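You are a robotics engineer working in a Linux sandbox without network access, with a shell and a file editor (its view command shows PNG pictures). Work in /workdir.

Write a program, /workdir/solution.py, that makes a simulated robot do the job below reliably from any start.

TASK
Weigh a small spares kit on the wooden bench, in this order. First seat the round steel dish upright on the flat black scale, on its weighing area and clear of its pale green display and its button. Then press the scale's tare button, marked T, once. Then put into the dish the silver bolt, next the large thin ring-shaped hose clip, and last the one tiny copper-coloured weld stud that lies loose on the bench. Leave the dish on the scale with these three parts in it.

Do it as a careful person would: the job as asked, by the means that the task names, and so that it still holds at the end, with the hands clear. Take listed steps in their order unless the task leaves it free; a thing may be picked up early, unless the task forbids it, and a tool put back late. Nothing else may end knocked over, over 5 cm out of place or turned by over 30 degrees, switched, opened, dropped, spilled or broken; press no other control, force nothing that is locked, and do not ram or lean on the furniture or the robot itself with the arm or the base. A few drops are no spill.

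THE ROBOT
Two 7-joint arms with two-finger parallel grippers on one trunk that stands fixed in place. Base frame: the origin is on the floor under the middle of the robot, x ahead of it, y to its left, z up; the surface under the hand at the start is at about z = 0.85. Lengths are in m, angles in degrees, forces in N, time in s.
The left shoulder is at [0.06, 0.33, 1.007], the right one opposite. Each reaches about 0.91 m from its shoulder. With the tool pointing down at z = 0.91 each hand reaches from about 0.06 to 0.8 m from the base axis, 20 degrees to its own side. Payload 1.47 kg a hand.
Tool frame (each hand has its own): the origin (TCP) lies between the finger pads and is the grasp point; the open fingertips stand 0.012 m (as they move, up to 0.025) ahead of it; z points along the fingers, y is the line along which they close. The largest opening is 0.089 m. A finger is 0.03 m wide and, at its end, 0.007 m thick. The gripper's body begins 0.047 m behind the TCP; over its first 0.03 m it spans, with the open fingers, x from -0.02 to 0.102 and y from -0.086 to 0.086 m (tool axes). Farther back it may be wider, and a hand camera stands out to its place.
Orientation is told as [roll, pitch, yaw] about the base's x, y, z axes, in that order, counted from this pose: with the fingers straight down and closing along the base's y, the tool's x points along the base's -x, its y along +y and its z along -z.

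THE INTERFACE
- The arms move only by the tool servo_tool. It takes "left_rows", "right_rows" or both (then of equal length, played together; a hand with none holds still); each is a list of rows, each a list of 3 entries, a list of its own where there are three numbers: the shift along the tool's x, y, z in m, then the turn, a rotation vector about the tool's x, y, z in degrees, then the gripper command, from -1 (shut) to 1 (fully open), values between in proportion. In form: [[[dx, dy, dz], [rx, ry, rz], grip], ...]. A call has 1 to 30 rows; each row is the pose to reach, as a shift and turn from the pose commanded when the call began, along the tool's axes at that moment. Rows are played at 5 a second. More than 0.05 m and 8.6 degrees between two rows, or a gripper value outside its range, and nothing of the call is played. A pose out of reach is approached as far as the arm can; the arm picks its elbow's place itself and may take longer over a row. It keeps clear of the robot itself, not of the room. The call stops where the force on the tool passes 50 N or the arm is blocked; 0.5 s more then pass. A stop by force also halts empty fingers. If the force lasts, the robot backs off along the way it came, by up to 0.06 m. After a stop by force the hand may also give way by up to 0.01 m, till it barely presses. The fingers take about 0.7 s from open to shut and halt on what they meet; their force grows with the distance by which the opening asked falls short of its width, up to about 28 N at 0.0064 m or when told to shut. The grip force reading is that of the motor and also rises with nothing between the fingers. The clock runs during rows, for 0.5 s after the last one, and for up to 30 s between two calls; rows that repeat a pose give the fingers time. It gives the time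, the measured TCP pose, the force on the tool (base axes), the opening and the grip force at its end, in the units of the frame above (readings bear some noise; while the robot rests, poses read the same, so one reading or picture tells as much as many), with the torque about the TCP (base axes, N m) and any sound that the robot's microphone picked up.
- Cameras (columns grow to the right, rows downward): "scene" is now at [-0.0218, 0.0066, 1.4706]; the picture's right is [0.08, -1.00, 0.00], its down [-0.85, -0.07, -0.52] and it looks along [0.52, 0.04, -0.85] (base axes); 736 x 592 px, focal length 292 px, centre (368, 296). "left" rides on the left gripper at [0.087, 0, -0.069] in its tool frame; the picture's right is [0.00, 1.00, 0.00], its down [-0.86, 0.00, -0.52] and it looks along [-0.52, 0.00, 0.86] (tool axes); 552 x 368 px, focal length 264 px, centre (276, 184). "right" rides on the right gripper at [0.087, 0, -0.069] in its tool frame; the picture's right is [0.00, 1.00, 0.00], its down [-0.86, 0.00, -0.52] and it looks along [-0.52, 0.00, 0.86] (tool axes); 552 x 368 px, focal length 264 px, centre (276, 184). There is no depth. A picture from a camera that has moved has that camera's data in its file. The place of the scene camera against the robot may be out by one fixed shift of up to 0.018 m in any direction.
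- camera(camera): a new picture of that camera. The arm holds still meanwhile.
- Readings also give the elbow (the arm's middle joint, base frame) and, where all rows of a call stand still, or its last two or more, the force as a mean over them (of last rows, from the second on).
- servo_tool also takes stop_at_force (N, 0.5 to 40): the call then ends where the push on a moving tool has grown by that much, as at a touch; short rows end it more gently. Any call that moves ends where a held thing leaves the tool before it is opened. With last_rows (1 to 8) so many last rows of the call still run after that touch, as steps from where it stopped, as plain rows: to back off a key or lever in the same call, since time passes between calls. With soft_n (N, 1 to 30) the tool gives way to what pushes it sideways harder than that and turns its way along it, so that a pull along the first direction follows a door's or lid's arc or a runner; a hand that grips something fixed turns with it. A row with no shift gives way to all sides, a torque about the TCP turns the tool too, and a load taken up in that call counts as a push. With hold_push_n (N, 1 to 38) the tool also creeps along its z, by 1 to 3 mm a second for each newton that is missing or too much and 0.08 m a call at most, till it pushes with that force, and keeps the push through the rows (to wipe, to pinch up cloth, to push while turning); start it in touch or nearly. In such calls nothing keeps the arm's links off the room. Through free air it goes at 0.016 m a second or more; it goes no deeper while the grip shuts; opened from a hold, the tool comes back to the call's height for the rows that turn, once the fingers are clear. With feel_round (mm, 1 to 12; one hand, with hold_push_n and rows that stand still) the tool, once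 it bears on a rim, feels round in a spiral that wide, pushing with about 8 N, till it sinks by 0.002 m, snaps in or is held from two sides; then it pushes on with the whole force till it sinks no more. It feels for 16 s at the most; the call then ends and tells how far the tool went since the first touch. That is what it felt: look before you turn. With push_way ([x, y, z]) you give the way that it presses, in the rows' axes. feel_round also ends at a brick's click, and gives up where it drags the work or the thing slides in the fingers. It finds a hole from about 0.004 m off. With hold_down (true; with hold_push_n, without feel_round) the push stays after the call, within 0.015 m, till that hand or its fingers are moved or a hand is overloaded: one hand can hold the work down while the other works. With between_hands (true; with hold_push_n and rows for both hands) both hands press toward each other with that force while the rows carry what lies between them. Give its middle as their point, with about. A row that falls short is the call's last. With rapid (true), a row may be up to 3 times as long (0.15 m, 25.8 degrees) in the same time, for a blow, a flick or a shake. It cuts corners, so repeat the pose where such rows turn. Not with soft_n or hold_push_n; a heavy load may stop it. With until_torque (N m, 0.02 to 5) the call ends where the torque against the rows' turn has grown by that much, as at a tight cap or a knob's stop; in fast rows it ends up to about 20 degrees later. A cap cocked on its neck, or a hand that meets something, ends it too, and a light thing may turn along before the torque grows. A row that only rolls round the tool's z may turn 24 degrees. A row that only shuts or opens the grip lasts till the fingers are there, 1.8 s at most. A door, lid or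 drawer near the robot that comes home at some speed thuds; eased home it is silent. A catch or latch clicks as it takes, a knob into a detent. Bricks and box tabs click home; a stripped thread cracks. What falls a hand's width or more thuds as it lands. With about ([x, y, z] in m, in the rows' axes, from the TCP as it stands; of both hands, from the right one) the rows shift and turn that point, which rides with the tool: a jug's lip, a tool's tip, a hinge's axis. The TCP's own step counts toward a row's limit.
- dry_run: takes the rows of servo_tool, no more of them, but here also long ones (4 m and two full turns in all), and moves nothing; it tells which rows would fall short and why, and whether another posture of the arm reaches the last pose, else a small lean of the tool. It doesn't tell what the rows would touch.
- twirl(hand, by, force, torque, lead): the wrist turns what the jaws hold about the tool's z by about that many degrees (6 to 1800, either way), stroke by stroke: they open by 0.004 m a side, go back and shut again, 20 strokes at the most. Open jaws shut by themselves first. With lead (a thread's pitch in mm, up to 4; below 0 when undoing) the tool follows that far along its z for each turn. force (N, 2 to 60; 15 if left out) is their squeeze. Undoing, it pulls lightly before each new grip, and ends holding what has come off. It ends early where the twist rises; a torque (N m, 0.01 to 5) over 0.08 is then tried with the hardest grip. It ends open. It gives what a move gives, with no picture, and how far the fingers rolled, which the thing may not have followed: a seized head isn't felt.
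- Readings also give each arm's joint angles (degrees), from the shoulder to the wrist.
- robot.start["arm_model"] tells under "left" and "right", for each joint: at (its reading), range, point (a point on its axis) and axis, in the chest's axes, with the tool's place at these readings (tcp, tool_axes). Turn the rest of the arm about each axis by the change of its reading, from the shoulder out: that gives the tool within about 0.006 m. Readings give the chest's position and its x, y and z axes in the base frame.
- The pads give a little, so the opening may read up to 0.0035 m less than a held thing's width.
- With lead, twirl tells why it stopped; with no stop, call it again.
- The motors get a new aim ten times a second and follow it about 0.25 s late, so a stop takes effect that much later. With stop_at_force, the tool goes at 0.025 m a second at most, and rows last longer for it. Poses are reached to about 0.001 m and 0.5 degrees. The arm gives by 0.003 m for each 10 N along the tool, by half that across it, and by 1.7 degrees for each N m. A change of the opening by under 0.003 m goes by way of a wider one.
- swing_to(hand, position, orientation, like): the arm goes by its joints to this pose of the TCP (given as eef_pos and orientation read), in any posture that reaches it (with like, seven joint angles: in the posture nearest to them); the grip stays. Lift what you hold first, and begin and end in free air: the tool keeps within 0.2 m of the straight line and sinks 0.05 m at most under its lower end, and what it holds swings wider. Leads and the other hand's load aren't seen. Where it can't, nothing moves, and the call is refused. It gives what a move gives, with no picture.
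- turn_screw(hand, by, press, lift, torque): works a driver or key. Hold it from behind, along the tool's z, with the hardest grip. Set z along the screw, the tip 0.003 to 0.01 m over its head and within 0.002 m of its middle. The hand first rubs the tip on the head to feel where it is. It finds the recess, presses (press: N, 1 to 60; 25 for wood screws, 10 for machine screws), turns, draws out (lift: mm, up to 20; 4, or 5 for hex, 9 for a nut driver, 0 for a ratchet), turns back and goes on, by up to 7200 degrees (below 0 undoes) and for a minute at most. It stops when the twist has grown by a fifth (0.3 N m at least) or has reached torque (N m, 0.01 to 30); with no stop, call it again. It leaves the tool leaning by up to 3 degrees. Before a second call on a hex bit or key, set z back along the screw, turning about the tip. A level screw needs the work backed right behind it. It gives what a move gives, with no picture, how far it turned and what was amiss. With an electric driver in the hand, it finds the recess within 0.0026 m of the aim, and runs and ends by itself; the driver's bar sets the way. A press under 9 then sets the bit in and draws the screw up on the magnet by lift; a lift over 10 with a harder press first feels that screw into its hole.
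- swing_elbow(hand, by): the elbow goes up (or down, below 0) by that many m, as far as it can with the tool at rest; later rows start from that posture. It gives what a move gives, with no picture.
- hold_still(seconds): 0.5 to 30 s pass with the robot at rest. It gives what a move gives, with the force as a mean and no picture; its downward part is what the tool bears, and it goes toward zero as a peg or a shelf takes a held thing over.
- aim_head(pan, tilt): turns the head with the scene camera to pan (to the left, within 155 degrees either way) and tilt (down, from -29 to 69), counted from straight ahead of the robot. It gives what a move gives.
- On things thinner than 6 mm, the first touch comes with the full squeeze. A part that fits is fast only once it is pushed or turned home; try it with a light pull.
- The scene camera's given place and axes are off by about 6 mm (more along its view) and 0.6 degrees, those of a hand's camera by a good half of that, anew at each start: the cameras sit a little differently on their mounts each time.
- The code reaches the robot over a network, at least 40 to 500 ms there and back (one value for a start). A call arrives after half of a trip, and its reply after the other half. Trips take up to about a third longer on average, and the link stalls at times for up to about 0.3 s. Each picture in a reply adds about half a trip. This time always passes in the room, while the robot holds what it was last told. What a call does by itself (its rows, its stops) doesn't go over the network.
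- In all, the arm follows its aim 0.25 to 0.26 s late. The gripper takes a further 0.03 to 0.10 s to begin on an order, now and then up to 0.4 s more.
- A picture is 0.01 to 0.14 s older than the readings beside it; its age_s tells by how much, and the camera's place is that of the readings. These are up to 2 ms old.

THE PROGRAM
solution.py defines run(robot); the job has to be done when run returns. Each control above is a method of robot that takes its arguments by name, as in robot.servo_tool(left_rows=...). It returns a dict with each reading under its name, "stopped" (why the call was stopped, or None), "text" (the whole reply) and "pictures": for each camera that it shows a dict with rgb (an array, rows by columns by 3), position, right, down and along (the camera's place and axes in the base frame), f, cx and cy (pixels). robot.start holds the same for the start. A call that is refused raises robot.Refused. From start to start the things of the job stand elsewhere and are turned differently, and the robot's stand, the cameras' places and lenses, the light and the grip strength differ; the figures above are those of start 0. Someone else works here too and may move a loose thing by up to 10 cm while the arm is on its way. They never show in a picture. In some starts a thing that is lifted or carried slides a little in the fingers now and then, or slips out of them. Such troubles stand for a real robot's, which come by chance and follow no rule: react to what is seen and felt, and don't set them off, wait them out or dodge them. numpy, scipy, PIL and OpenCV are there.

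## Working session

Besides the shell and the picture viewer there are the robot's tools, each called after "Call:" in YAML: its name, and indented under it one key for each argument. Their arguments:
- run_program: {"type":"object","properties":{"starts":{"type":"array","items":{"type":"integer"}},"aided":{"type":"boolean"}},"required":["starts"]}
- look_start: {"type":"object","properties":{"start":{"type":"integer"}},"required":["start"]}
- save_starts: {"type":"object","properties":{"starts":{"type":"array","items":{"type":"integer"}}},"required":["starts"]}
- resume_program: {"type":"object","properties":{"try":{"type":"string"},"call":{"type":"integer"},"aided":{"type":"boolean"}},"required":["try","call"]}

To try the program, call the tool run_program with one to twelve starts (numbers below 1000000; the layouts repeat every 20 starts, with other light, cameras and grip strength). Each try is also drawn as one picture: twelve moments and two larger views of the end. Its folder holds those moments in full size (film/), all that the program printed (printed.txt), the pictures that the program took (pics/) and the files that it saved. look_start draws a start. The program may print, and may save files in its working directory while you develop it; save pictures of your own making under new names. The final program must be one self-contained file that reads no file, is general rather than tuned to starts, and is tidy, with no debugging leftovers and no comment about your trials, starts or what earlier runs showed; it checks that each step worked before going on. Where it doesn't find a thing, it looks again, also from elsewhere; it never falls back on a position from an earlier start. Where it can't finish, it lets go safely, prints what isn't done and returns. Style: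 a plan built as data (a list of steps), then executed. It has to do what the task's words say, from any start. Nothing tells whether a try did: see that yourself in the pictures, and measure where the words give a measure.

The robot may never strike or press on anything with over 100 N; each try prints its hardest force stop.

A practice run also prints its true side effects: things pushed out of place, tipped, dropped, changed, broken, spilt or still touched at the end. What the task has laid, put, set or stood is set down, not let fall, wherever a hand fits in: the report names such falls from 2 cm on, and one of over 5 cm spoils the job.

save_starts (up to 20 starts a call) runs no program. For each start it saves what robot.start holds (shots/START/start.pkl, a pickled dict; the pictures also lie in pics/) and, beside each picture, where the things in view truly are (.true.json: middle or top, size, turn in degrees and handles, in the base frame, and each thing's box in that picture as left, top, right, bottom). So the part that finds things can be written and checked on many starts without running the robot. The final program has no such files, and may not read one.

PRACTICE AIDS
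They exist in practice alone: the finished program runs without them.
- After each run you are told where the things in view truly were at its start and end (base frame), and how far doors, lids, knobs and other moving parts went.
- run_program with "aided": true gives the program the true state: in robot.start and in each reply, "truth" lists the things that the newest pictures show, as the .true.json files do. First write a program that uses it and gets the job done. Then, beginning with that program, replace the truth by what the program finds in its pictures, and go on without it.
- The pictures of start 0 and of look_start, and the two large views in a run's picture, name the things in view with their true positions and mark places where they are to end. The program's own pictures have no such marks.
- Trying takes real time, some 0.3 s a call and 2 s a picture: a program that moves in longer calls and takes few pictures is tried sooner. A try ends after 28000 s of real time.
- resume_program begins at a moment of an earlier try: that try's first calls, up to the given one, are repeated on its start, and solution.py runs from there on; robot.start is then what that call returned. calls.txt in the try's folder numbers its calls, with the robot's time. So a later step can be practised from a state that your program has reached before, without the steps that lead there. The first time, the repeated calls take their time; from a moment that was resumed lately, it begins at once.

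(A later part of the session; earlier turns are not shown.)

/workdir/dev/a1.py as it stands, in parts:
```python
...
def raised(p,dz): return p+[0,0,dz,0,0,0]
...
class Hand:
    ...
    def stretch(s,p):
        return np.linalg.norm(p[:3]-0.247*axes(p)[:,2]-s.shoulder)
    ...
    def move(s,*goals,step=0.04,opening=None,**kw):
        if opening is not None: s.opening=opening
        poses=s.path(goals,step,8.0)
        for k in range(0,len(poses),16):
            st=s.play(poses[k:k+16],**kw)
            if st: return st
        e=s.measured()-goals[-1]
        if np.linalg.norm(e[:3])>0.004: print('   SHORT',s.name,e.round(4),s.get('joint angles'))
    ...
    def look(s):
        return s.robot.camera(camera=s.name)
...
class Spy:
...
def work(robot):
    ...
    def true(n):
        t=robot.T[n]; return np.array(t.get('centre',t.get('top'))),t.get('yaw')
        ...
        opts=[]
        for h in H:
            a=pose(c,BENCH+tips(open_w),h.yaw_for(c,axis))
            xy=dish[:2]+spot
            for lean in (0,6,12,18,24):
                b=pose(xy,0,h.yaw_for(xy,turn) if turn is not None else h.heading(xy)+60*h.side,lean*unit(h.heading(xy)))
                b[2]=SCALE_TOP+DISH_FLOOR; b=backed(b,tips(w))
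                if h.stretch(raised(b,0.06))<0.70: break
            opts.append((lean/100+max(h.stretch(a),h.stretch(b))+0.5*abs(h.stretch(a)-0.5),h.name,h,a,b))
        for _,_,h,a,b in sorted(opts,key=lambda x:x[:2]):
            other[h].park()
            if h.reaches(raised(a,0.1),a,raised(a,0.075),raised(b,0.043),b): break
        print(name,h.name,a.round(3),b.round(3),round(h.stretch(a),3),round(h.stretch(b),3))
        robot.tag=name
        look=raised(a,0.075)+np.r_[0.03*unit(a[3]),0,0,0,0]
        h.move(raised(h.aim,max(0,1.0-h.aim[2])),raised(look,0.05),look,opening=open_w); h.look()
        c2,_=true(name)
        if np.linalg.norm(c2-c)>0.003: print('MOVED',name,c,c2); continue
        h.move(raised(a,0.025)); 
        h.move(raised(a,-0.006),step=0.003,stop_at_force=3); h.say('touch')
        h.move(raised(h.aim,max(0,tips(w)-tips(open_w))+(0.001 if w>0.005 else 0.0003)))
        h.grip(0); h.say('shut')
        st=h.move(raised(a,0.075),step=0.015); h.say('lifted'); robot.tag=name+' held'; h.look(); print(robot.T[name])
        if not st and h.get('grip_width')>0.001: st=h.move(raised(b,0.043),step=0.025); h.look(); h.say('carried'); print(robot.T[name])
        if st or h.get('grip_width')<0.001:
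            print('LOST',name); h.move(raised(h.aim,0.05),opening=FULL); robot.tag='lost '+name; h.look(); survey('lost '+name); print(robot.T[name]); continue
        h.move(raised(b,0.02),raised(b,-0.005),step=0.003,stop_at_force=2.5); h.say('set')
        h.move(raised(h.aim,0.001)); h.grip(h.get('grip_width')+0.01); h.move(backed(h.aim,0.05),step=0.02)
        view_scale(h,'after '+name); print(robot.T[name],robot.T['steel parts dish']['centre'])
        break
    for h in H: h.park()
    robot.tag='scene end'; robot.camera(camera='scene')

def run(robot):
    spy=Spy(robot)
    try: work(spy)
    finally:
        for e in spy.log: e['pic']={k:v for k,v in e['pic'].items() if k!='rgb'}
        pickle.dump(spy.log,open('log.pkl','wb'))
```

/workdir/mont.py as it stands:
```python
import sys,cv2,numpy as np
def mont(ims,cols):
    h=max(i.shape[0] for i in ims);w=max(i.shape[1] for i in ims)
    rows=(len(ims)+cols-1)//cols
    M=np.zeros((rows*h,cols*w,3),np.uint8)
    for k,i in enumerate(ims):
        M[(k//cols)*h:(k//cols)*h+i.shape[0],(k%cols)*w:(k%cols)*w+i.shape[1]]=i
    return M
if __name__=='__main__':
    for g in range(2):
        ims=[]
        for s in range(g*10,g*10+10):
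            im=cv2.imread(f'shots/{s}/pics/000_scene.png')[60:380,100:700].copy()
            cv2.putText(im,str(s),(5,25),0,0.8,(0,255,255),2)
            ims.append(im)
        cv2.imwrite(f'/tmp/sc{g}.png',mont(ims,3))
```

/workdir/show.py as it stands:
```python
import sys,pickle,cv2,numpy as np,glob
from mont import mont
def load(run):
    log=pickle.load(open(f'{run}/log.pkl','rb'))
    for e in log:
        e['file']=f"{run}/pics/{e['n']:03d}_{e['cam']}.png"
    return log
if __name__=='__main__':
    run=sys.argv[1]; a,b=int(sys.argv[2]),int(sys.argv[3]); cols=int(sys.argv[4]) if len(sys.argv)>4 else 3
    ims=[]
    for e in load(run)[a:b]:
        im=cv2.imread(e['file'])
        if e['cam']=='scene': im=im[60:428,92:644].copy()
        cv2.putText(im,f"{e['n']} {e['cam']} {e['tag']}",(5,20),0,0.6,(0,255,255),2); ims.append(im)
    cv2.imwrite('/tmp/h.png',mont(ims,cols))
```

View /tmp/h1.png

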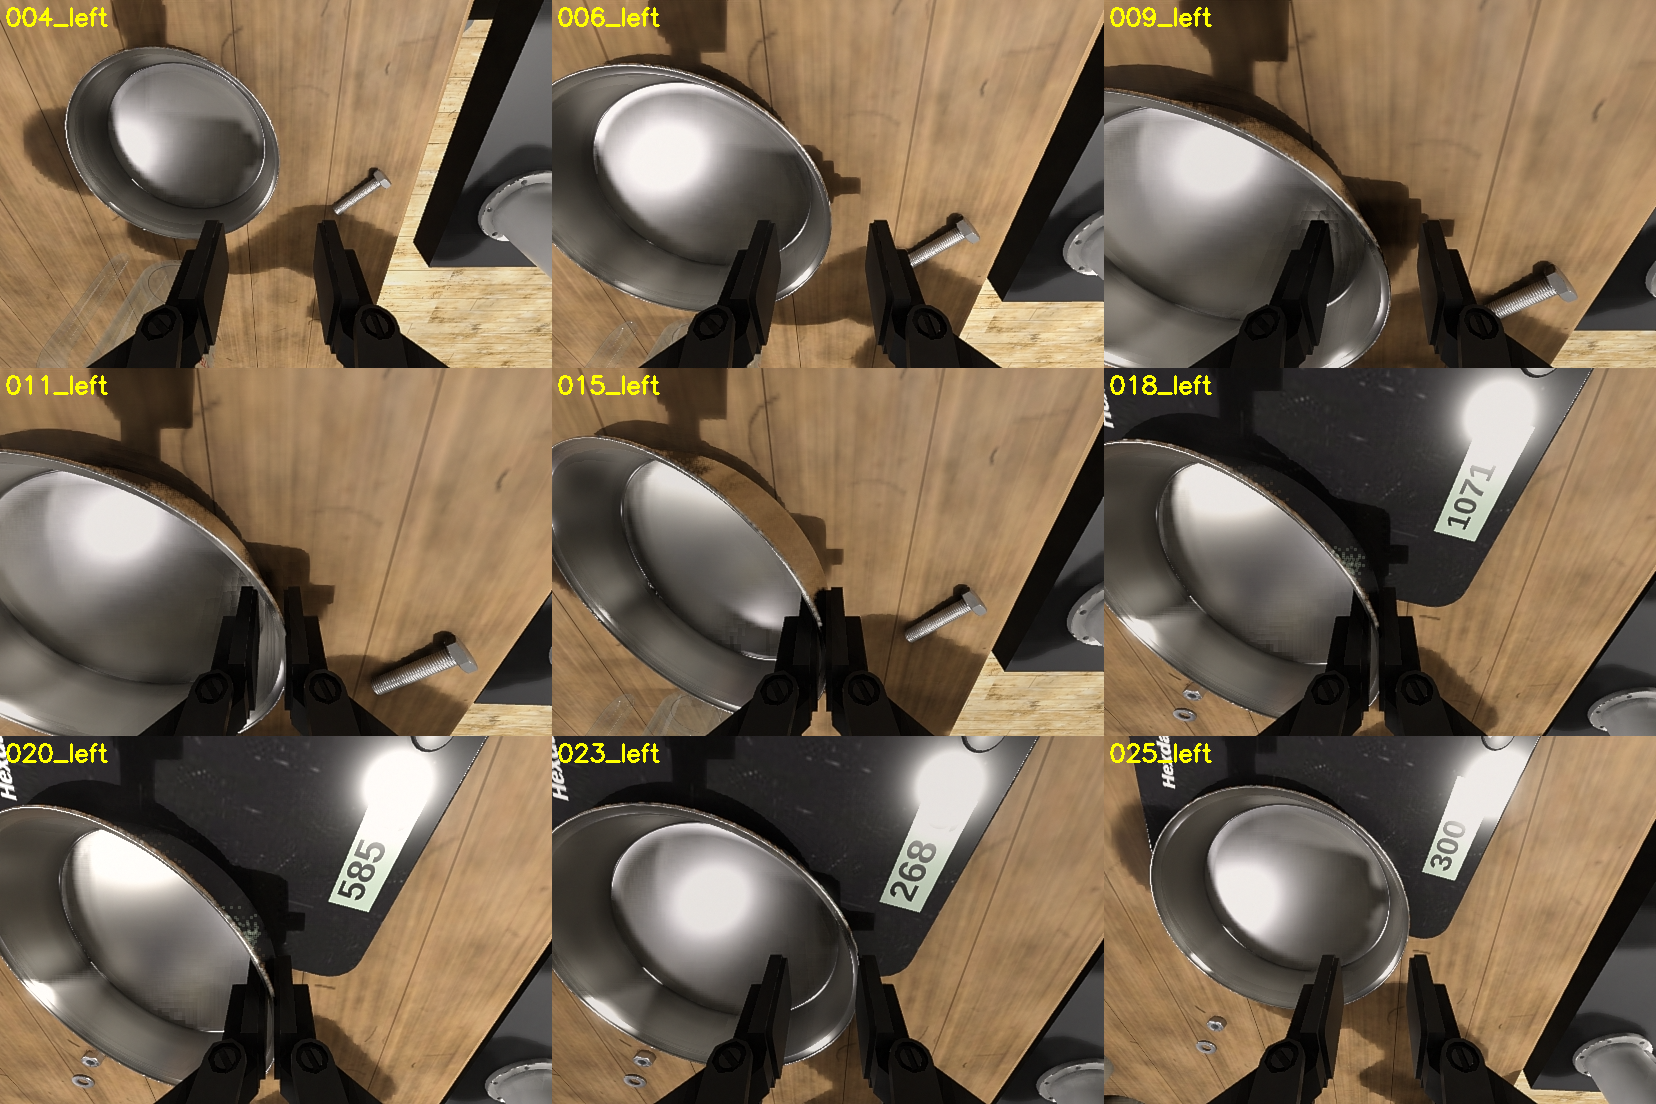

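View /tmp/h.png

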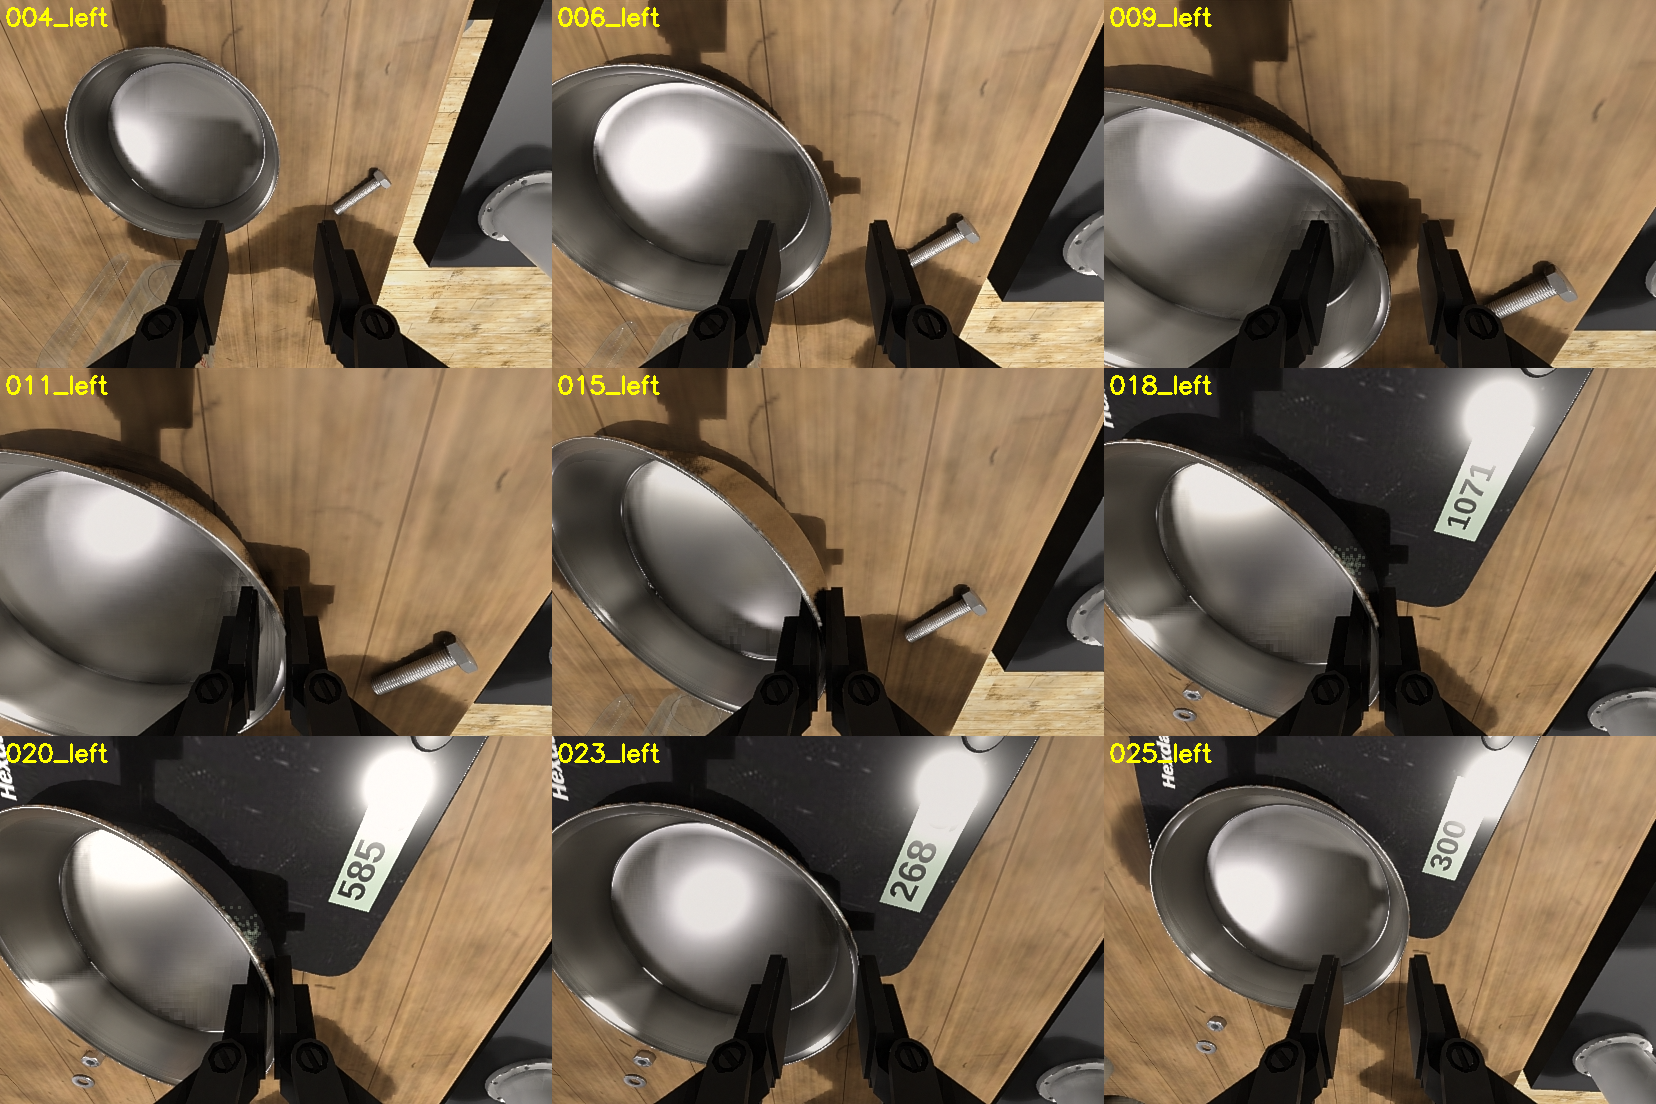

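```bash
cd /workdir; python3 - <<'E'
s=open('show.py').read()
s=s.replace('''    for e in log:
        e['file']=f"{run}/pics/{e['n']:03d}_{e['cam']}.png"
''','''    fs=sorted(f for f in glob.glob(f'{run}/pics/*.png') if '/000_' not in f)
    assert len(fs)==len(log),(run,len(fs),len(log))
    for e,f in zip(log,fs):
        assert f.endswith(e['cam']+'.png'); e['file']=f
''')
open('show.py','w').write(s)
E
rm -f /tmp/h.png; python3 show.py runs/005_start0 13 22 && echo ok
```

```text
ok
```

View /tmp/h.png

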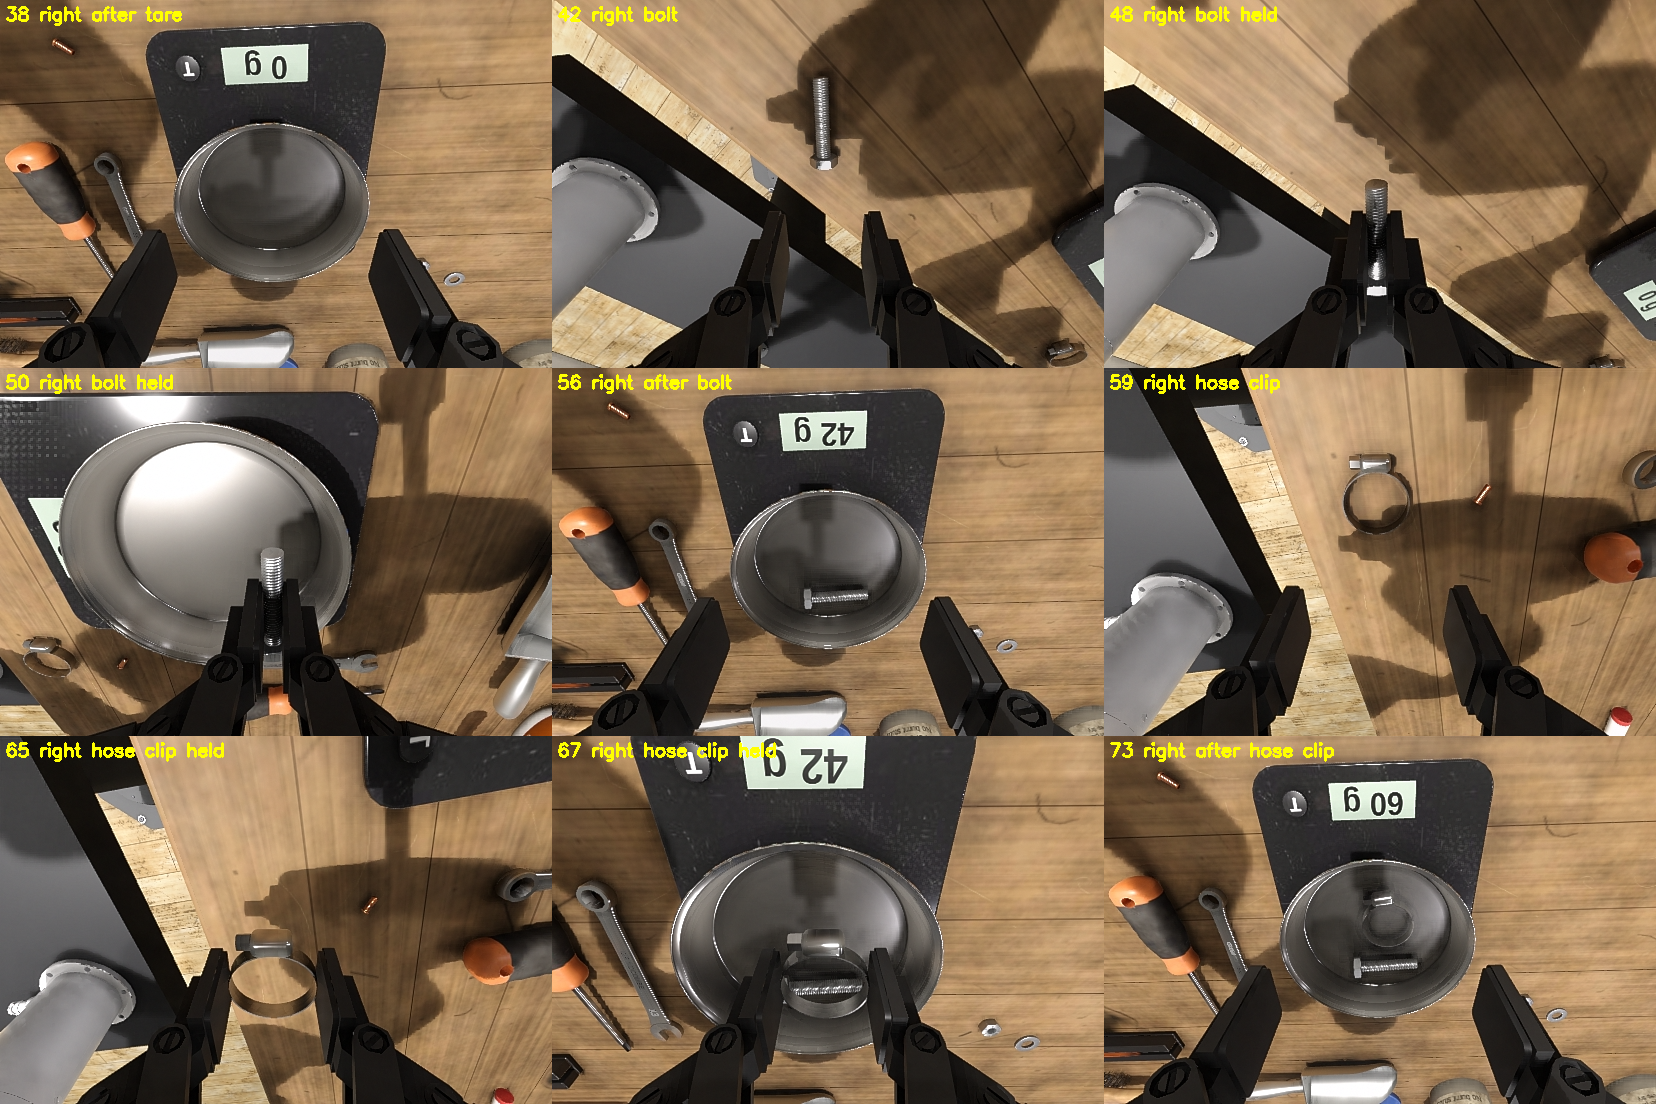

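```bash
cd /workdir; python3 - <<'E'
s=open('dev/a1.py').read()
s=s.replace("opts.append((lean/100+max(h.stretch(a),h.stretch(b))+0.5*abs(h.stretch(a)-0.5),h.name,h,a,b))","opts.append(((h.stretch(a)-0.42)**2+(h.stretch(b)-0.42)**2+lean/600,h.name,h,a,b))")
s=s.replace("""        h.move(raised(a,0.025)); 
""","""        h.move(raised(a,0.025)); robot.tag=name+' low'; h.look(); c2,_=true(name)
        if np.linalg.norm(c2-c)>0.003: print('MOVED low',name,c,c2); continue
""")
s=s.replace("""    try: work(spy)
""","""    import contextlib
    try:
        with open('out.txt','w') as f, contextlib.redirect_stdout(f): work(spy)
""")
s=s.replace("robot.tag='scene end'; robot.camera(camera='scene')","pass")
open('dev/a1.py','w').write(s)
E
cp dev/a1.py solution.py
```

```text
(no output)
```

Call:
run_program:
  starts: [1,3,4,5,6,7,8,9,10]
  aided: true

```text
start 1: the program ran to its end; ended at 128 s after 102 calls; force stops 0; side effects: none; picture: runs/006_start1/film.png
truly, at the start (base frame, m): steel parts dish middle [0.563, 0.13, 0.871], turned -90.0 degrees; parts scale pan top [0.601, -0.09, 0.868], turned -90.0 degrees; parts scale tare button middle [0.497, -0.145, 0.869], slid to -0.0 (shut 0.0, open 0.002); bolt middle [0.321, 0.088, 0.858], turned -177.0 degrees; parts dish top [0.563, 0.13, 0.864], turned -90.0 degrees; hose clip middle [0.434, 0.007, 0.856], turned 170.0 degrees; sample jug middle [0.613, 0.31, 0.922], turned -70.0 degrees; parts scale middle [0.583, -0.09, 0.859], turned -90.0 degrees; cross screwdriver middle [0.653, -0.29, 0.865], turned 2.0 degrees; spanner middle [0.653, -0.24, 0.854], turned 0.0 degrees
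truly, at the end (base frame, m): steel parts dish middle [0.6, -0.09, 0.889], turned -87.0 degrees; parts scale pan top [0.601, -0.09, 0.868], turned -90.0 degrees; parts scale tare button middle [0.497, -0.145, 0.869], slid to -0.0 (shut 0.0, open 0.002); bolt middle [0.63, -0.091, 0.891], turned 89.0 degrees; parts dish top [0.6, -0.09, 0.882], turned -87.0 degrees; hose clip middle [0.584, -0.077, 0.888], turned -86.0 degrees; sample jug middle [0.613, 0.31, 0.922], turned -70.0 degrees; marker pen middle [0.585, -0.59, 0.859], turned -87.0 degrees
truly, parts that move: parts scale tare button slides from 0 (shut) to 2 (open) mm: -0 at the start, -0 to -0 on the way, -0 at the end

start 3: the program ran to its end; ended at 209 s after 106 calls; force stops 0; side effects: none; picture: runs/006_start3/film.png
truly, at the start (base frame, m): steel parts dish middle [0.63, 0.125, 0.871], turned 15.0 degrees; parts scale pan top [0.668, -0.069, 0.868], turned -90.0 degrees; parts scale tare button middle [0.564, -0.124, 0.869], slid to -0.0 (shut 0.0, open 0.002); bolt middle [0.476, 0.146, 0.859], turned -101.0 degrees; parts dish top [0.63, 0.125, 0.864], turned 15.0 degrees; hose clip middle [0.408, -0.139, 0.856], turned -53.0 degrees; weld stud middle [0.374, -0.344, 0.853], turned 67.0 degrees; parts scale middle [0.65, -0.069, 0.859], turned -90.0 degrees; cross screwdriver middle [0.72, -0.269, 0.865], turned 2.0 degrees
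truly, at the end (base frame, m): steel parts dish middle [0.668, -0.068, 0.889], turned 15.0 degrees; parts scale pan top [0.668, -0.069, 0.868], turned -90.0 degrees; parts scale tare button middle [0.564, -0.124, 0.869], slid to -0.0 (shut 0.0, open 0.002); bolt middle [0.699, -0.07, 0.891], turned -91.0 degrees; parts dish top [0.668, -0.068, 0.882], turned 15.0 degrees; hose clip middle [0.65, -0.059, 0.888], turned -89.0 degrees; sample jug middle [0.68, 0.33, 0.922], turned -70.0 degrees
truly, parts that move: parts scale tare button slides from 0 (shut) to 2 (open) mm: -0 at the start, -0 to -0 on the way, -0 at the end

start 4: the program ran to its end; ended at 261 s after 167 calls; force stops 0; side effects: none; picture: runs/006_start4/film.png
truly, at the start (base frame, m): steel parts dish middle [0.579, 0.13, 0.871], turned -90.0 degrees; parts scale pan top [0.617, -0.09, 0.868], turned -90.0 degrees; parts scale tare button middle [0.513, -0.145, 0.869], slid to -0.0 (shut 0.0, open 0.002); bolt middle [0.452, 0.18, 0.859], turned 11.0 degrees; parts dish top [0.579, 0.13, 0.864], turned -90.0 degrees; hose clip middle [0.348, 0.004, 0.856], turned 57.0 degrees; weld stud middle [0.464, -0.057, 0.853], turned 62.0 degrees; sample jug middle [0.629, 0.31, 0.922], turned -70.0 degrees; parts scale middle [0.599, -0.09, 0.859], turned -90.0 degrees; nut middle [0.739, 0.08, 0.854], turned -80.0 degrees; washer middle [0.769, 0.13, 0.851], turned -90.0 degrees; cross screwdriver middle [0.669, -0.29, 0.865], turned 2.0 degrees; spanner middle [0.669, -0.24, 0.854], turned 0.0 degrees
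truly, at the end (base frame, m): steel parts dish middle [0.618, -0.09, 0.889], turned -91.0 degrees; parts scale pan top [0.617, -0.09, 0.868], turned -90.0 degrees; parts scale tare button middle [0.513, -0.145, 0.869], slid to -0.0 (shut 0.0, open 0.002); bolt middle [0.653, -0.088, 0.891], turned 87.0 degrees; parts dish top [0.618, -0.09, 0.882], turned -91.0 degrees; hose clip middle [0.6, -0.08, 0.888], turned 83.0 degrees; weld stud middle [0.624, -0.128, 0.885], turned 39.0 degrees; sample jug middle [0.629, 0.31, 0.922], turned -70.0 degrees; marker pen middle [0.585, -0.59, 0.859], turned -87.0 degrees
truly, parts that move: parts scale tare button slides from 0 (shut) to 2 (open) mm: -0 at the start, -0 to -0 on the way, -0 at the end

start 5: the program ran to its end; ended at 126 s after 96 calls; force stops 0; side effects: none; picture: runs/006_start5/film.png
truly, at the start (base frame, m): steel parts dish middle [0.521, 0.051, 0.871], turned -102.0 degrees; parts scale pan top [0.601, -0.14, 0.868], turned -90.0 degrees; parts scale tare button middle [0.497, -0.195, 0.869], slid to -0.0 (shut 0.0, open 0.002); bolt middle [0.411, -0.133, 0.859], turned -4.0 degrees; parts dish top [0.521, 0.051, 0.864], turned -102.0 degrees; hose clip middle [0.393, -0.228, 0.856], turned -75.0 degrees; sample jug middle [0.613, 0.26, 0.922], turned -70.0 degrees; parts scale middle [0.583, -0.14, 0.859], turned -90.0 degrees
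truly, at the end (base frame, m): steel parts dish middle [0.601, -0.139, 0.889], turned -101.0 degrees; parts scale pan top [0.601, -0.14, 0.868], turned -90.0 degrees; parts scale tare button middle [0.497, -0.195, 0.869], slid to -0.0 (shut 0.0, open 0.002); bolt middle [0.631, -0.138, 0.891], turned -92.0 degrees; parts dish top [0.601, -0.139, 0.882], turned -101.0 degrees; hose clip middle [0.584, -0.129, 0.888], turned -91.0 degrees; weld stud middle [0.596, -0.17, 0.885], turned -45.0 degrees; sample jug middle [0.613, 0.26, 0.922], turned -70.0 degrees; cross screwdriver middle [0.653, -0.34, 0.865], turned 2.0 degrees
truly, parts that move: parts scale tare button slides from 0 (shut) to 2 (open) mm: -0 at the start, -0 to -0 on the way, -0 at the end

start 6: the program ran to its end; ended at 160 s after 98 calls; force stops 0; side effects: none; picture: runs/006_start6/film.png
truly, at the start (base frame, m): steel parts dish middle [0.539, 0.24, 0.871], turned -11.0 degrees; parts scale pan top [0.718, -0.092, 0.868], turned -90.0 degrees; parts scale tare button middle [0.614, -0.147, 0.869], slid to -0.0 (shut 0.0, open 0.002); bolt middle [0.494, -0.085, 0.859], turned -21.0 degrees; parts dish top [0.539, 0.24, 0.864], turned -11.0 degrees; hose clip middle [0.584, 0.045, 0.856], turned 85.0 degrees; weld stud middle [0.579, -0.336, 0.853], turned 15.0 degrees; parts scale middle [0.7, -0.092, 0.859], turned -90.0 degrees; cross screwdriver middle [0.77, -0.292, 0.865], turned 2.0 degrees; spanner middle [0.77, -0.242, 0.854], turned 0.0 degrees
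truly, at the end (base frame, m): steel parts dish middle [0.719, -0.092, 0.889], turned -11.0 degrees; parts scale pan top [0.718, -0.092, 0.868], turned -90.0 degrees; parts scale tare button middle [0.614, -0.147, 0.869], slid to -0.0 (shut 0.0, open 0.002); bolt middle [0.752, -0.092, 0.891], turned -91.0 degrees; parts dish top [0.719, -0.092, 0.882], turned -11.0 degrees; hose clip middle [0.7, -0.081, 0.888], turned -89.0 degrees
truly, parts that move: parts scale tare button slides from 0 (shut) to 2 (open) mm: -0 at the start, -0 to -0 on the way, -0 at the end

start 7: the program crashed; ended at 109 s after 60 calls; force stops 0; side effects: none; picture: runs/006_start7/film.png
truly, at the start (base frame, m): steel parts dish middle [0.63, 0.145, 0.871], turned -100.0 degrees; parts scale pan top [0.718, -0.048, 0.868], turned -90.0 degrees; parts scale tare button middle [0.614, -0.103, 0.869], slid to -0.0 (shut 0.0, open 0.002); bolt middle [0.376, 0.262, 0.859], turned 146.0 degrees; parts dish top [0.63, 0.145, 0.864], turned -100.0 degrees; hose clip middle [0.64, -0.193, 0.856], turned -93.0 degrees; weld stud middle [0.49, -0.062, 0.853], turned -135.0 degrees; parts scale middle [0.7, -0.048, 0.859], turned -90.0 degrees; cross screwdriver middle [0.77, -0.248, 0.865], turned 2.0 degrees; spanner middle [0.77, -0.198, 0.854], turned 0.0 degrees
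truly, at the end (base frame, m): steel parts dish middle [0.718, -0.048, 0.889], turned -100.0 degrees; parts scale pan top [0.718, -0.048, 0.868], turned -90.0 degrees; parts scale tare button middle [0.614, -0.103, 0.869], slid to -0.0 (shut 0.0, open 0.002); bolt middle [0.768, -0.042, 0.888], turned 91.0 degrees; parts dish top [0.718, -0.048, 0.882], turned -100.0 degrees; hose clip middle [0.64, -0.193, 0.856], turned -93.0 degrees; parts scale middle [0.7, -0.048, 0.859], turned -90.0 degrees; spanner middle [0.77, -0.198, 0.854], turned 0.0 degrees; cross screwdriver middle [0.77, -0.248, 0.865], turned 2.0 degrees; nut middle [0.84, 0.122, 0.854], turned -80.0 degrees; washer middle [0.87, 0.172, 0.851], turned -90.0 degrees; stud scoop middle [0.985, -0.138, 0.871], turned -90.0 degrees; tub lid middle [1.06, 0.072, 0.948], turned -73.0 degrees; sample jug middle [0.73, 0.352, 0.922], turned -70.0 degrees; returns tub middle [1.06, 0.072, 0.9], turned -73.0 degrees; funnel middle [1.09, -0.088, 0.912], turned -90.0 degrees
truly, parts that move: parts scale tare button slides from 0 (shut) to 2 (open) mm: -0 at the start, -0 to -0 on the way, -0 at the end
Traceback (most recent call last):
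  File "solution.py", line 200, in run
    with open('out.txt','w') as f, contextlib.redirect_stdout(f): work(spy)
                                                                  ~~~~^^^^^
  File "solution.py", line 172, in work
    other[h].park()
    ~~~~~~~~~~~~~^^
  File "solution.py", line 73, in park
    if np.linalg.norm(s.aim[:3]-p[:3])>0.02: s.move(raised(s.aim,max(0,1.06-s.aim[2])),p)
                                             ~~~~~~^^^^^^^^^^^^^^^^^^^^^^^^^^^^^^^^^^^^^^
  File "solution.py", line 61, in move
    st=s.play(poses[k:k+16],**kw)
  File "solution.py", line 52, in play
    s.reading=s.robot.servo_tool(**{s.name+'_rows':s.rows(poses)},**kw)
              ~~~~~~~~~~~~~~~~~~^^^^^^^^^^^^^^^^^^^^^^^^^^^^^^^^^^^^^^^
  File "solution.py", line 83, in call
    rep=getattr(s.r,k)(**kw); s.n+=1; s.note(rep)
Refused: row 1 steps farther than a row can; nothing moved

start 8: the program ran to its end; ended at 145 s after 99 calls; force stops 0; side effects: none; picture: runs/006_start8/film.png
truly, at the start (base frame, m): steel parts dish middle [0.587, 0.13, 0.871], turned -90.0 degrees; parts scale pan top [0.625, -0.09, 0.868], turned -90.0 degrees; parts scale tare button middle [0.521, -0.145, 0.869], slid to -0.0 (shut 0.0, open 0.002); bolt middle [0.463, 0.191, 0.859], turned 112.0 degrees; parts dish top [0.587, 0.13, 0.864], turned -90.0 degrees; hose clip middle [0.386, 0.119, 0.856], turned 35.0 degrees; weld stud middle [0.462, 0.054, 0.853], turned -126.0 degrees; sample jug middle [0.637, 0.31, 0.922], turned -70.0 degrees; parts scale middle [0.607, -0.09, 0.859], turned -90.0 degrees; nut middle [0.747, 0.08, 0.854], turned -80.0 degrees
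truly, at the end (base frame, m): steel parts dish middle [0.626, -0.09, 0.889], turned -91.0 degrees; parts scale pan top [0.625, -0.09, 0.868], turned -90.0 degrees; parts scale tare button middle [0.521, -0.145, 0.869], slid to -0.0 (shut 0.0, open 0.002); bolt middle [0.663, -0.089, 0.889], turned 88.0 degrees; parts dish top [0.626, -0.09, 0.882], turned -91.0 degrees; hose clip middle [0.61, -0.081, 0.888], turned -90.0 degrees; sample jug middle [0.637, 0.31, 0.922], turned -70.0 degrees; marker pen middle [0.585, -0.59, 0.859], turned -87.0 degrees
truly, parts that move: parts scale tare button slides from 0 (shut) to 2 (open) mm: -0 at the start, -0 to -0 on the way, -0 at the end

start 9: the program ran to its end; ended at 163 s after 99 calls; force stops 0; side effects: none; picture: runs/006_start9/film.png
truly, at the start (base frame, m): steel parts dish middle [0.621, 0.15, 0.871], turned 4.0 degrees; parts scale pan top [0.623, -0.04, 0.868], turned -90.0 degrees; parts scale tare button middle [0.519, -0.095, 0.869], slid to -0.0 (shut 0.0, open 0.002); bolt middle [0.368, 0.103, 0.859], turned 39.0 degrees; parts dish top [0.621, 0.15, 0.864], turned 4.0 degrees; hose clip middle [0.477, -0.213, 0.856], turned -166.0 degrees; weld stud middle [0.455, 0.081, 0.853], turned 178.0 degrees; parts scale middle [0.605, -0.04, 0.859], turned -90.0 degrees; cross screwdriver middle [0.675, -0.24, 0.865], turned 2.0 degrees; spanner middle [0.675, -0.19, 0.854], turned 0.0 degrees; sample jug middle [0.635, 0.36, 0.922], turned -70.0 degrees
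truly, at the end (base frame, m): steel parts dish middle [0.624, -0.04, 0.889], turned 3.0 degrees; parts scale pan top [0.623, -0.04, 0.868], turned -90.0 degrees; parts scale tare button middle [0.519, -0.095, 0.869], slid to -0.0 (shut 0.0, open 0.002); bolt middle [0.655, -0.041, 0.891], turned 89.0 degrees; parts dish top [0.624, -0.04, 0.882], turned 3.0 degrees; hose clip middle [0.607, -0.029, 0.888], turned -87.0 degrees; weld stud middle [0.618, -0.071, 0.885], turned 144.0 degrees; sample jug middle [0.635, 0.36, 0.922], turned -70.0 degrees; marker pen middle [0.585, -0.54, 0.859], turned -87.0 degrees
truly, parts that move: parts scale tare button slides from 0 (shut) to 2 (open) mm: -0 at the start, -0 to -0 on the way, -0 at the end

start 10: the program ran to its end; ended at 174 s after 96 calls; force stops 0; side effects: none; picture: runs/006_start10/film.png
truly, at the start (base frame, m): steel parts dish middle [0.567, 0.094, 0.871], turned -96.0 degrees; parts scale pan top [0.547, -0.09, 0.868], turned -90.0 degrees; parts scale tare button middle [0.443, -0.145, 0.869], slid to -0.0 (shut 0.0, open 0.002); bolt middle [0.426, 0.234, 0.859], turned -1.0 degrees; parts dish top [0.567, 0.094, 0.864], turned -96.0 degrees; hose clip middle [0.33, -0.174, 0.856], turned -169.0 degrees; weld stud middle [0.384, 0.027, 0.853], turned -99.0 degrees; sample jug middle [0.559, 0.31, 0.922], turned -70.0 degrees; parts scale middle [0.529, -0.09, 0.859], turned -90.0 degrees; washer middle [0.699, 0.13, 0.851], turned -90.0 degrees; cross screwdriver middle [0.599, -0.29, 0.865], turned 2.0 degrees; spanner middle [0.599, -0.24, 0.854], turned 0.0 degrees
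truly, at the end (base frame, m): steel parts dish middle [0.548, -0.086, 0.889], turned -97.0 degrees; parts scale pan top [0.547, -0.09, 0.868], turned -90.0 degrees; parts scale tare button middle [0.443, -0.145, 0.869], slid to -0.0 (shut 0.0, open 0.002); bolt middle [0.579, -0.088, 0.891], turned -91.0 degrees; parts dish top [0.548, -0.086, 0.882], turned -97.0 degrees; hose clip middle [0.53, -0.076, 0.888], turned -85.0 degrees; sample jug middle [0.559, 0.31, 0.922], turned -70.0 degrees; cross screwdriver middle [0.599, -0.29, 0.865], turned 2.0 degrees; marker pen middle [0.585, -0.59, 0.859], turned -87.0 degrees; spanner middle [0.599, -0.24, 0.854], turned 0.0 degrees
truly, parts that move: parts scale tare button slides from 0 (shut) to 2 (open) mm: -0 at the start, -0 to -0 on the way, -0 at the end
```

```bash
cd /workdir; for d in runs/006_*; do echo $d; grep -E "TEXT|LOST|MOVED|dry|already" $d/out.txt | grep -v "a touch in row" | cut -c1-260; done
```

```text
runs/006_start1
MOVED dish late [0.563 0.13  0.871] [0.473 0.164 0.871]
runs/006_start10
runs/006_start3
MOVED dish late [0.63  0.125 0.871] [0.55  0.09  0.871]
runs/006_start4
   TEXT 48 75.7 ['stopped in row 5 (left hand): the held thing left the tool; the commanded pose is now the measured one']
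LOST bolt
   TEXT 74 114.0 ['stopped in row 1 (left hand): the held thing left the tool; the commanded pose is now the measured one']
   TEXT 90 140.4 ['stopped in row 5 (right hand): the held thing left the tool; the commanded pose is now the measured one']
LOST hose clip
   dry right right hand would fall short: row 7, 8 (row 7: joint 7 at its end (1 is at the shoulder); short by 0.026 m and 119.0 degrees; another posture of the arm reaches the last pose)
LOST weld stud
   TEXT 161 251.3 ['stopped in row 11 (right hand): the held thing left the tool; the commanded pose is now the measured one']
runs/006_start5
runs/006_start6
runs/006_start7
   TEXT 53 98.2 ['stopped in row 12 (left hand): the held thing left the tool; the commanded pose is now the measured one']
   TEXT 59 108.3 ['left hand out of reach, approached as far as the arm can: row 2 (row 2: the arm is stretched; short by 0.024 m and 0.0 degrees)']
runs/006_start8
runs/006_start9
   dry left left hand would fall short: row 1, 2, 3, 4, 5, 6 (row 1: the arm would meet the robot's body; short by 0.161 m and 11.0 degrees; another posture of the arm reaches the last pose)
   dry left left hand would fall short: row 1, 2, 3, 4, 5, 6, 7 (row 1: the arm would meet the robot's body; short by 0.014 m and 1.0 degrees; another posture of the arm reaches the last pose)
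   dry left left hand would fall short: row 1, 2, 3, 4, 5, 6 (row 1: joint 2, 7 at its end (1 is at the shoulder); short by 0.057 m and 1.0 degrees; another posture of the arm reaches the last pose)
```

```bash
cd /workdir; f(){ sed -e "s/'size': \[[^]]*\], //; s/'name': //; s/ F \[[^]]*\]//; s/stopped in row/stop/; s/; the commanded pose.*//" $1 | cut -c1-170; }; f runs/006_start4/out.txt | grep -vE "^(touch|shut|at rim)"; echo; f runs/006_start7/out.txt | tail -12; echo; f runs/006_start9/out.txt | grep -B3 -A2 dry
```

```text
dish right 230 0.547 0.487
lifted right t 35.5 [0.5325, 0.0738, 0.944, -40.1184, 13.3247, 15.9719] w 0.0037 gf 25.6 j [65, 19, -28, 106, 20, 38, -114]
{'steel parts dish', 'centre': [0.58, 0.129, 0.92], 'yaw': -91.0, 'tilt': 1, 'foot_top_z': [0.898, 0.942]}
carried right t 39.2 [0.5706, -0.1461, 0.9447, -40.0, 13.4985, 16.0869] w 0.0037 gf 25.5 j [48, 5, -32, 122, 23, 39, -140]
{'steel parts dish', 'centre': [0.618, -0.091, 0.921], 'yaw': -91.0, 'tilt': 0, 'foot_top_z': [0.9, 0.943]}
set right t 43.0 [0.57, -0.1455, 0.9118, -40.0, 13.5628, 16.1635] w 0.0037 gf 25.5 j [53, 9, -36, 124, 30, 35, -145]
{'steel parts dish', 'centre': [0.618, -0.09, 0.889], 'yaw': -91.0, 'tilt': 0, 'foot_top_z': [0.868, 0.91]} [ 0.617 -0.09   0.868]
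   TEXT 36 56.0 ['a touch in row 11; it went on from row 12', 'heard: click']
pressed right t 56.0 [0.5127, -0.1451, 0.9234, -12.8, 0.0, 0.0] w 0.0 gf 22.7 j [54, 7, -33, 117, 5, 57, -149]
None click
bolt left [ 0.452  0.18   0.874 11.     0.     0.   ] [ 6.450e-01 -8.700e-02  9.060e-01  9.000e+01  9.770e+00 -6.967e+00] 0.435 0.682
   TEXT 48 75.7 ['stop 5 (left hand): the held thing left the tool
lifted left t 75.7 [0.4525, 0.1793, 0.9499, 10.8002, -0.0608, -0.2152] w 0.0 gf 21.1 j [37, -8, -15, 129, -2, 59, -146]
{'bolt', 'centre': [0.453, 0.178, 0.859], 'yaw': 12.0, 'tilt': 0, 'foot_top_z': [0.85, 0.867]}
LOST bolt
   SHORT right [ 0.0026  0.0012 -0.0034  0.0633 -0.3957  0.0584] [55.4, -32.2, -26.1, 123.2, -13.3, 86.7, -137.8]
{'bolt', 'centre': [0.453, 0.178, 0.859], 'yaw': 12.0, 'tilt': 0, 'foot_top_z': [0.85, 0.867]}
bolt left [ 0.453  0.178  0.874 12.     0.     0.   ] [ 6.450e-01 -8.700e-02  9.060e-01  9.000e+01  9.770e+00 -6.967e+00] 0.437 0.682
lifted left t 108.4 [0.4531, 0.1789, 0.9497, 11.9, 0.0979, 0.0206] w 0.0098 gf 27.8 j [39, -8, -18, 129, -3, 59, -145]
{'bolt', 'centre': [0.452, 0.178, 0.933], 'yaw': 11.0, 'tilt': 0, 'foot_top_z': [0.924, 0.942]}
carried left t 112.6 [0.6462, -0.0869, 0.951, 90.007, 9.8514, -7.0336] w 0.0079 gf 1.5 j [45, 45, -17, 59, 13, 65, -60]
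{'bolt', 'centre': [0.653, -0.088, 0.891], 'yaw': 87.0, 'tilt': 0, 'foot_top_z': [0.882, 0.899]}
   TEXT 74 114.0 ['stop 1 (left hand): the held thing left the tool
set left t 114.0 [0.6461, -0.0871, 0.9496, 90.107, 9.8636, -7.0164] w 0.0 gf 22.9 j [45, 45, -17, 59, 13, 65, -60]
{'bolt', 'centre': [0.653, -0.088, 0.891], 'yaw': 87.0, 'tilt': 0, 'foot_top_z': [0.882, 0.899]} [0.618, -0.09, 0.889]
hose clip right [ 3.48e-01  4.00e-03  8.70e-01 -3.30e+01  0.00e+00  0.00e+00] [ 6.01e-01 -8.00e-02  9.06e-01 -1.80e+02  0.00e+00  0.00e+00] 0.455 0.613
   TEXT 90 140.4 ['stop 5 (right hand): the held thing left the tool
lifted right t 140.4 [0.3472, 0.0033, 0.9453, -33.1, 0.1092, 0.1675] w 0.0 gf 15.3 j [54, -4, -5, 126, 0, 59, -97]
{'hose clip', 'centre': [0.333, 0.006, 0.856], 'yaw': 67.0, 'tilt': 0, 'foot_top_z': [0.85, 0.862]}
LOST hose clip
   SHORT right [-3.400e-03 -2.400e-03 -1.000e-04  2.642e-01  2.693e-01  4.664e-01] [57.7, -35.0, -27.1, 124.1, -15.0, 87.4, -136.3]
{'hose clip', 'centre': [0.333, 0.006, 0.856], 'yaw': 67.0, 'tilt': 0, 'foot_top_z': [0.85, 0.862]}
   dry right right hand would fall short: row 7, 8 (row 7: joint 7 at its end (1 is at the shoulder); short by 0.026 m and 119.0 degrees; another posture of the arm reach
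   SHORT right [ 0.0022  0.003   0.0033 -0.1    -0.3836 -0.3207] [37.7, -51.4, -28.8, 122.0, -23.1, 104.9, -117.2]
hose clip left [ 3.33e-01  6.00e-03  8.70e-01 -2.30e+01  0.00e+00  0.00e+00] [ 0.599 -0.078  0.906  0.     4.781 -3.625] 0.438 0.666
lifted left t 179.6 [0.3331, 0.0068, 0.9459, -23.1, 0.0785, 0.184] w 0.0418 gf 28.1 j [51, -7, -1, 129, 0, 59, -153]
{'hose clip', 'centre': [0.334, 0.006, 0.927], 'yaw': 66.0, 'tilt': 1, 'foot_top_z': [0.921, 0.934]}
carried left t 183.2 [0.5989, -0.0788, 0.9479, 0.0473, 4.6065, -3.788] w 0.0418 gf 27.9 j [42, 39, -7, 67, 5, 69, -145]
{'hose clip', 'centre': [0.601, -0.08, 0.93], 'yaw': 84.0, 'tilt': 4, 'foot_top_z': [0.921, 0.938]}
set left t 187.5 [0.5984, -0.0783, 0.9087, -0.0487, 4.6001, -3.696] w 0.0418 gf 27.5 j [41, 40, -6, 72, 5, 63, -145]
{'hose clip', 'centre': [0.6, -0.08, 0.888], 'yaw': 83.0, 'tilt': 0, 'foot_top_z': [0.882, 0.894]} [0.618, -0.09, 0.889]
weld stud right [ 4.64e-01 -5.70e-02  8.75e-01 -1.18e+02  0.00e+00  0.00e+00] [  0.612  -0.122   0.907 -39.324   0.      0.   ] 0.501 0.608
lifted right t 211.3 [0.4641, -0.0567, 0.9501, -117.9, 0.0884, -0.0468] w 0.0 gf 22.3 j [36, 4, -2, 115, 0, 61, -28]
{'weld stud', 'centre': [0.464, -0.057, 0.853], 'yaw': 62.0, 'tilt': 4, 'foot_top_z': [0.849, 0.856]}
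LOST weld stud
   SHORT right [-0.0018 -0.0023 -0.0031 -0.2005  0.1025  0.3457] [33.3, -51.7, -28.0, 123.9, -21.9, 103.1, -120.0]
   SHORT left [ 0.004  -0.0003  0.0017  0.2348 -0.0998  0.0058] [44.8, 9.1, -15.2, 85.8, 2.4, 85.6, -153.7]
{'weld stud', 'centre': [0.464, -0.057, 0.853], 'yaw': 62.0, 'tilt': 4, 'foot_top_z': [0.849, 0.856]}
weld stud right [ 4.64e-01 -5.70e-02  8.75e-01 -1.18e+02  0.00e+00  0.00e+00] [  0.612  -0.122   0.907 -39.324   0.      0.   ] 0.501 0.608
lifted right t 245.0 [0.4645, -0.0561, 0.9502, -118.0002, 0.2235, -0.0056] w 0.0055 gf 27.4 j [58, 5, -25, 115, 2, 61, -30]
{'weld stud', 'centre': [0.464, -0.057, 0.927], 'yaw': 60.0, 'tilt': 26, 'foot_top_z': [0.923, 0.931]}
carried right t 248.1 [0.6126, -0.1218, 0.9503, -39.4998, 0.2044, 0.0907] w 0.0055 gf 26.9 j [37, 25, -21, 88, 9, 68, -126]
{'weld stud', 'centre': [0.613, -0.122, 0.927], 'yaw': 139.0, 'tilt': 23, 'foot_top_z': [0.923, 0.931]}
   TEXT 161 251.3 ['stop 11 (right hand): the held thing left the tool
set right t 251.3 [0.6132, -0.1219, 0.9247, -39.5997, 0.2816, 0.0266] w 0.0 gf 20.8 j [37, 26, -20, 90, 10, 65, -126]
{'weld stud', 'centre': [0.624, -0.128, 0.885], 'yaw': 39.0, 'tilt': 88, 'foot_top_z': [0.881, 0.888]} [0.618, -0.09, 0.889]

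None click
bolt left [  0.376   0.262   0.874 146.      0.      0.   ] [ 7.4000e-01 -4.3000e-02  9.0500e-01  9.0000e+01  2.1041e+01 -1.1544e+01] 0.343 0.686
touch left t 83.1 [0.3769, 0.2631, 0.8745, 145.8, 0.0, 0.0] w 0.0358 gf 0.1 j [23, -21, -12, 154, -6, 47, -18]
shut left t 85.8 [0.377, 0.2621, 0.8755, 145.8, 0.0, 0.0] w 0.0095 gf 27.0 j [23, -21, -12, 154, -6, 47, -18]
lifted left t 87.7 [0.3756, 0.2619, 0.949, 146.3003, -0.2774, -0.0554] w 0.0095 gf 27.0 j [23, -28, -10, 146, -5, 62, -17]
{'bolt', 'centre': [0.375, 0.263, 0.932], 'yaw': 145.0, 'tilt': 1, 'foot_top_z': [0.923, 0.941]}
carried left t 94.3 [0.7393, -0.0438, 0.9466, 89.9747, 21.0278, -11.2642] w 0.0095 gf 26.6 j [29, 49, -1, 57, 0, 50, -61]
{'bolt', 'centre': [0.746, -0.046, 0.931], 'yaw': 87.0, 'tilt': 23, 'foot_top_z': [0.914, 0.947]}
   TEXT 53 98.2 ['stop 12 (left hand): the held thing left the tool
set left t 98.2 [0.7404, -0.0443, 0.9173, 89.9836, 20.926, -11.3607] w 0.0001 gf 20.6 j [29, 50, -1, 60, 0, 46, -61]
{'bolt', 'centre': [0.768, -0.042, 0.888], 'yaw': 91.0, 'tilt': 120, 'foot_top_z': [0.871, 0.904]} [0.718, -0.048, 0.889]
   TEXT 59 108.3 ['left hand out of reach, approached as far as the arm can: row 2 (row 2: the arm is stretched; short by 0.024 m and 0.0 degrees)']

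   dry left left hand would fall short: row 1, 2, 3, 4, 5, 6 (row 1: the arm would meet the robot's body; short by 0.161 m and 11.0 degrees; another posture of the arm re
   dry left left hand would fall short: row 1, 2, 3, 4, 5, 6, 7 (row 1: the arm would meet the robot's body; short by 0.014 m and 1.0 degrees; another posture of the arm 
dish right 230 0.592 0.507
   SHORT right [-0.0006 -0.0031  0.0028  0.3184 -0.0748 -0.0675] [62.8, 24.7, -31.0, 86.5, 21.7, 53.0, -114.2]
--
   TEXT 39 64.2 ['a touch in row 11; it went on from row 12', 'heard: click']
pressed right t 64.2 [0.519, -0.0954, 0.9217, -7.8, 0.0991, -0.0136] w 0.0 gf 17.3 j [52, 12, -27, 111, 6, 58, -150]
None click
   dry left left hand would fall short: row 1, 2, 3, 4, 5, 6 (row 1: joint 2, 7 at its end (1 is at the shoulder); short by 0.057 m and 1.0 degrees; another posture of th
bolt right [ 3.68e-01  1.03e-01  8.74e-01 -1.41e+02  0.00e+00  0.00e+00] [ 6.55e-01 -4.00e-02  9.07e-01 -9.00e+01  0.00e+00  0.00e+00] 0.544 0.678
touch right t 83.4 [0.369, 0.1032, 0.8747, -141.2, 0.0779, 0.0627] w 0.0359 gf 0.0 j [30, 19, 27, 110, -11, 53, 23]
```

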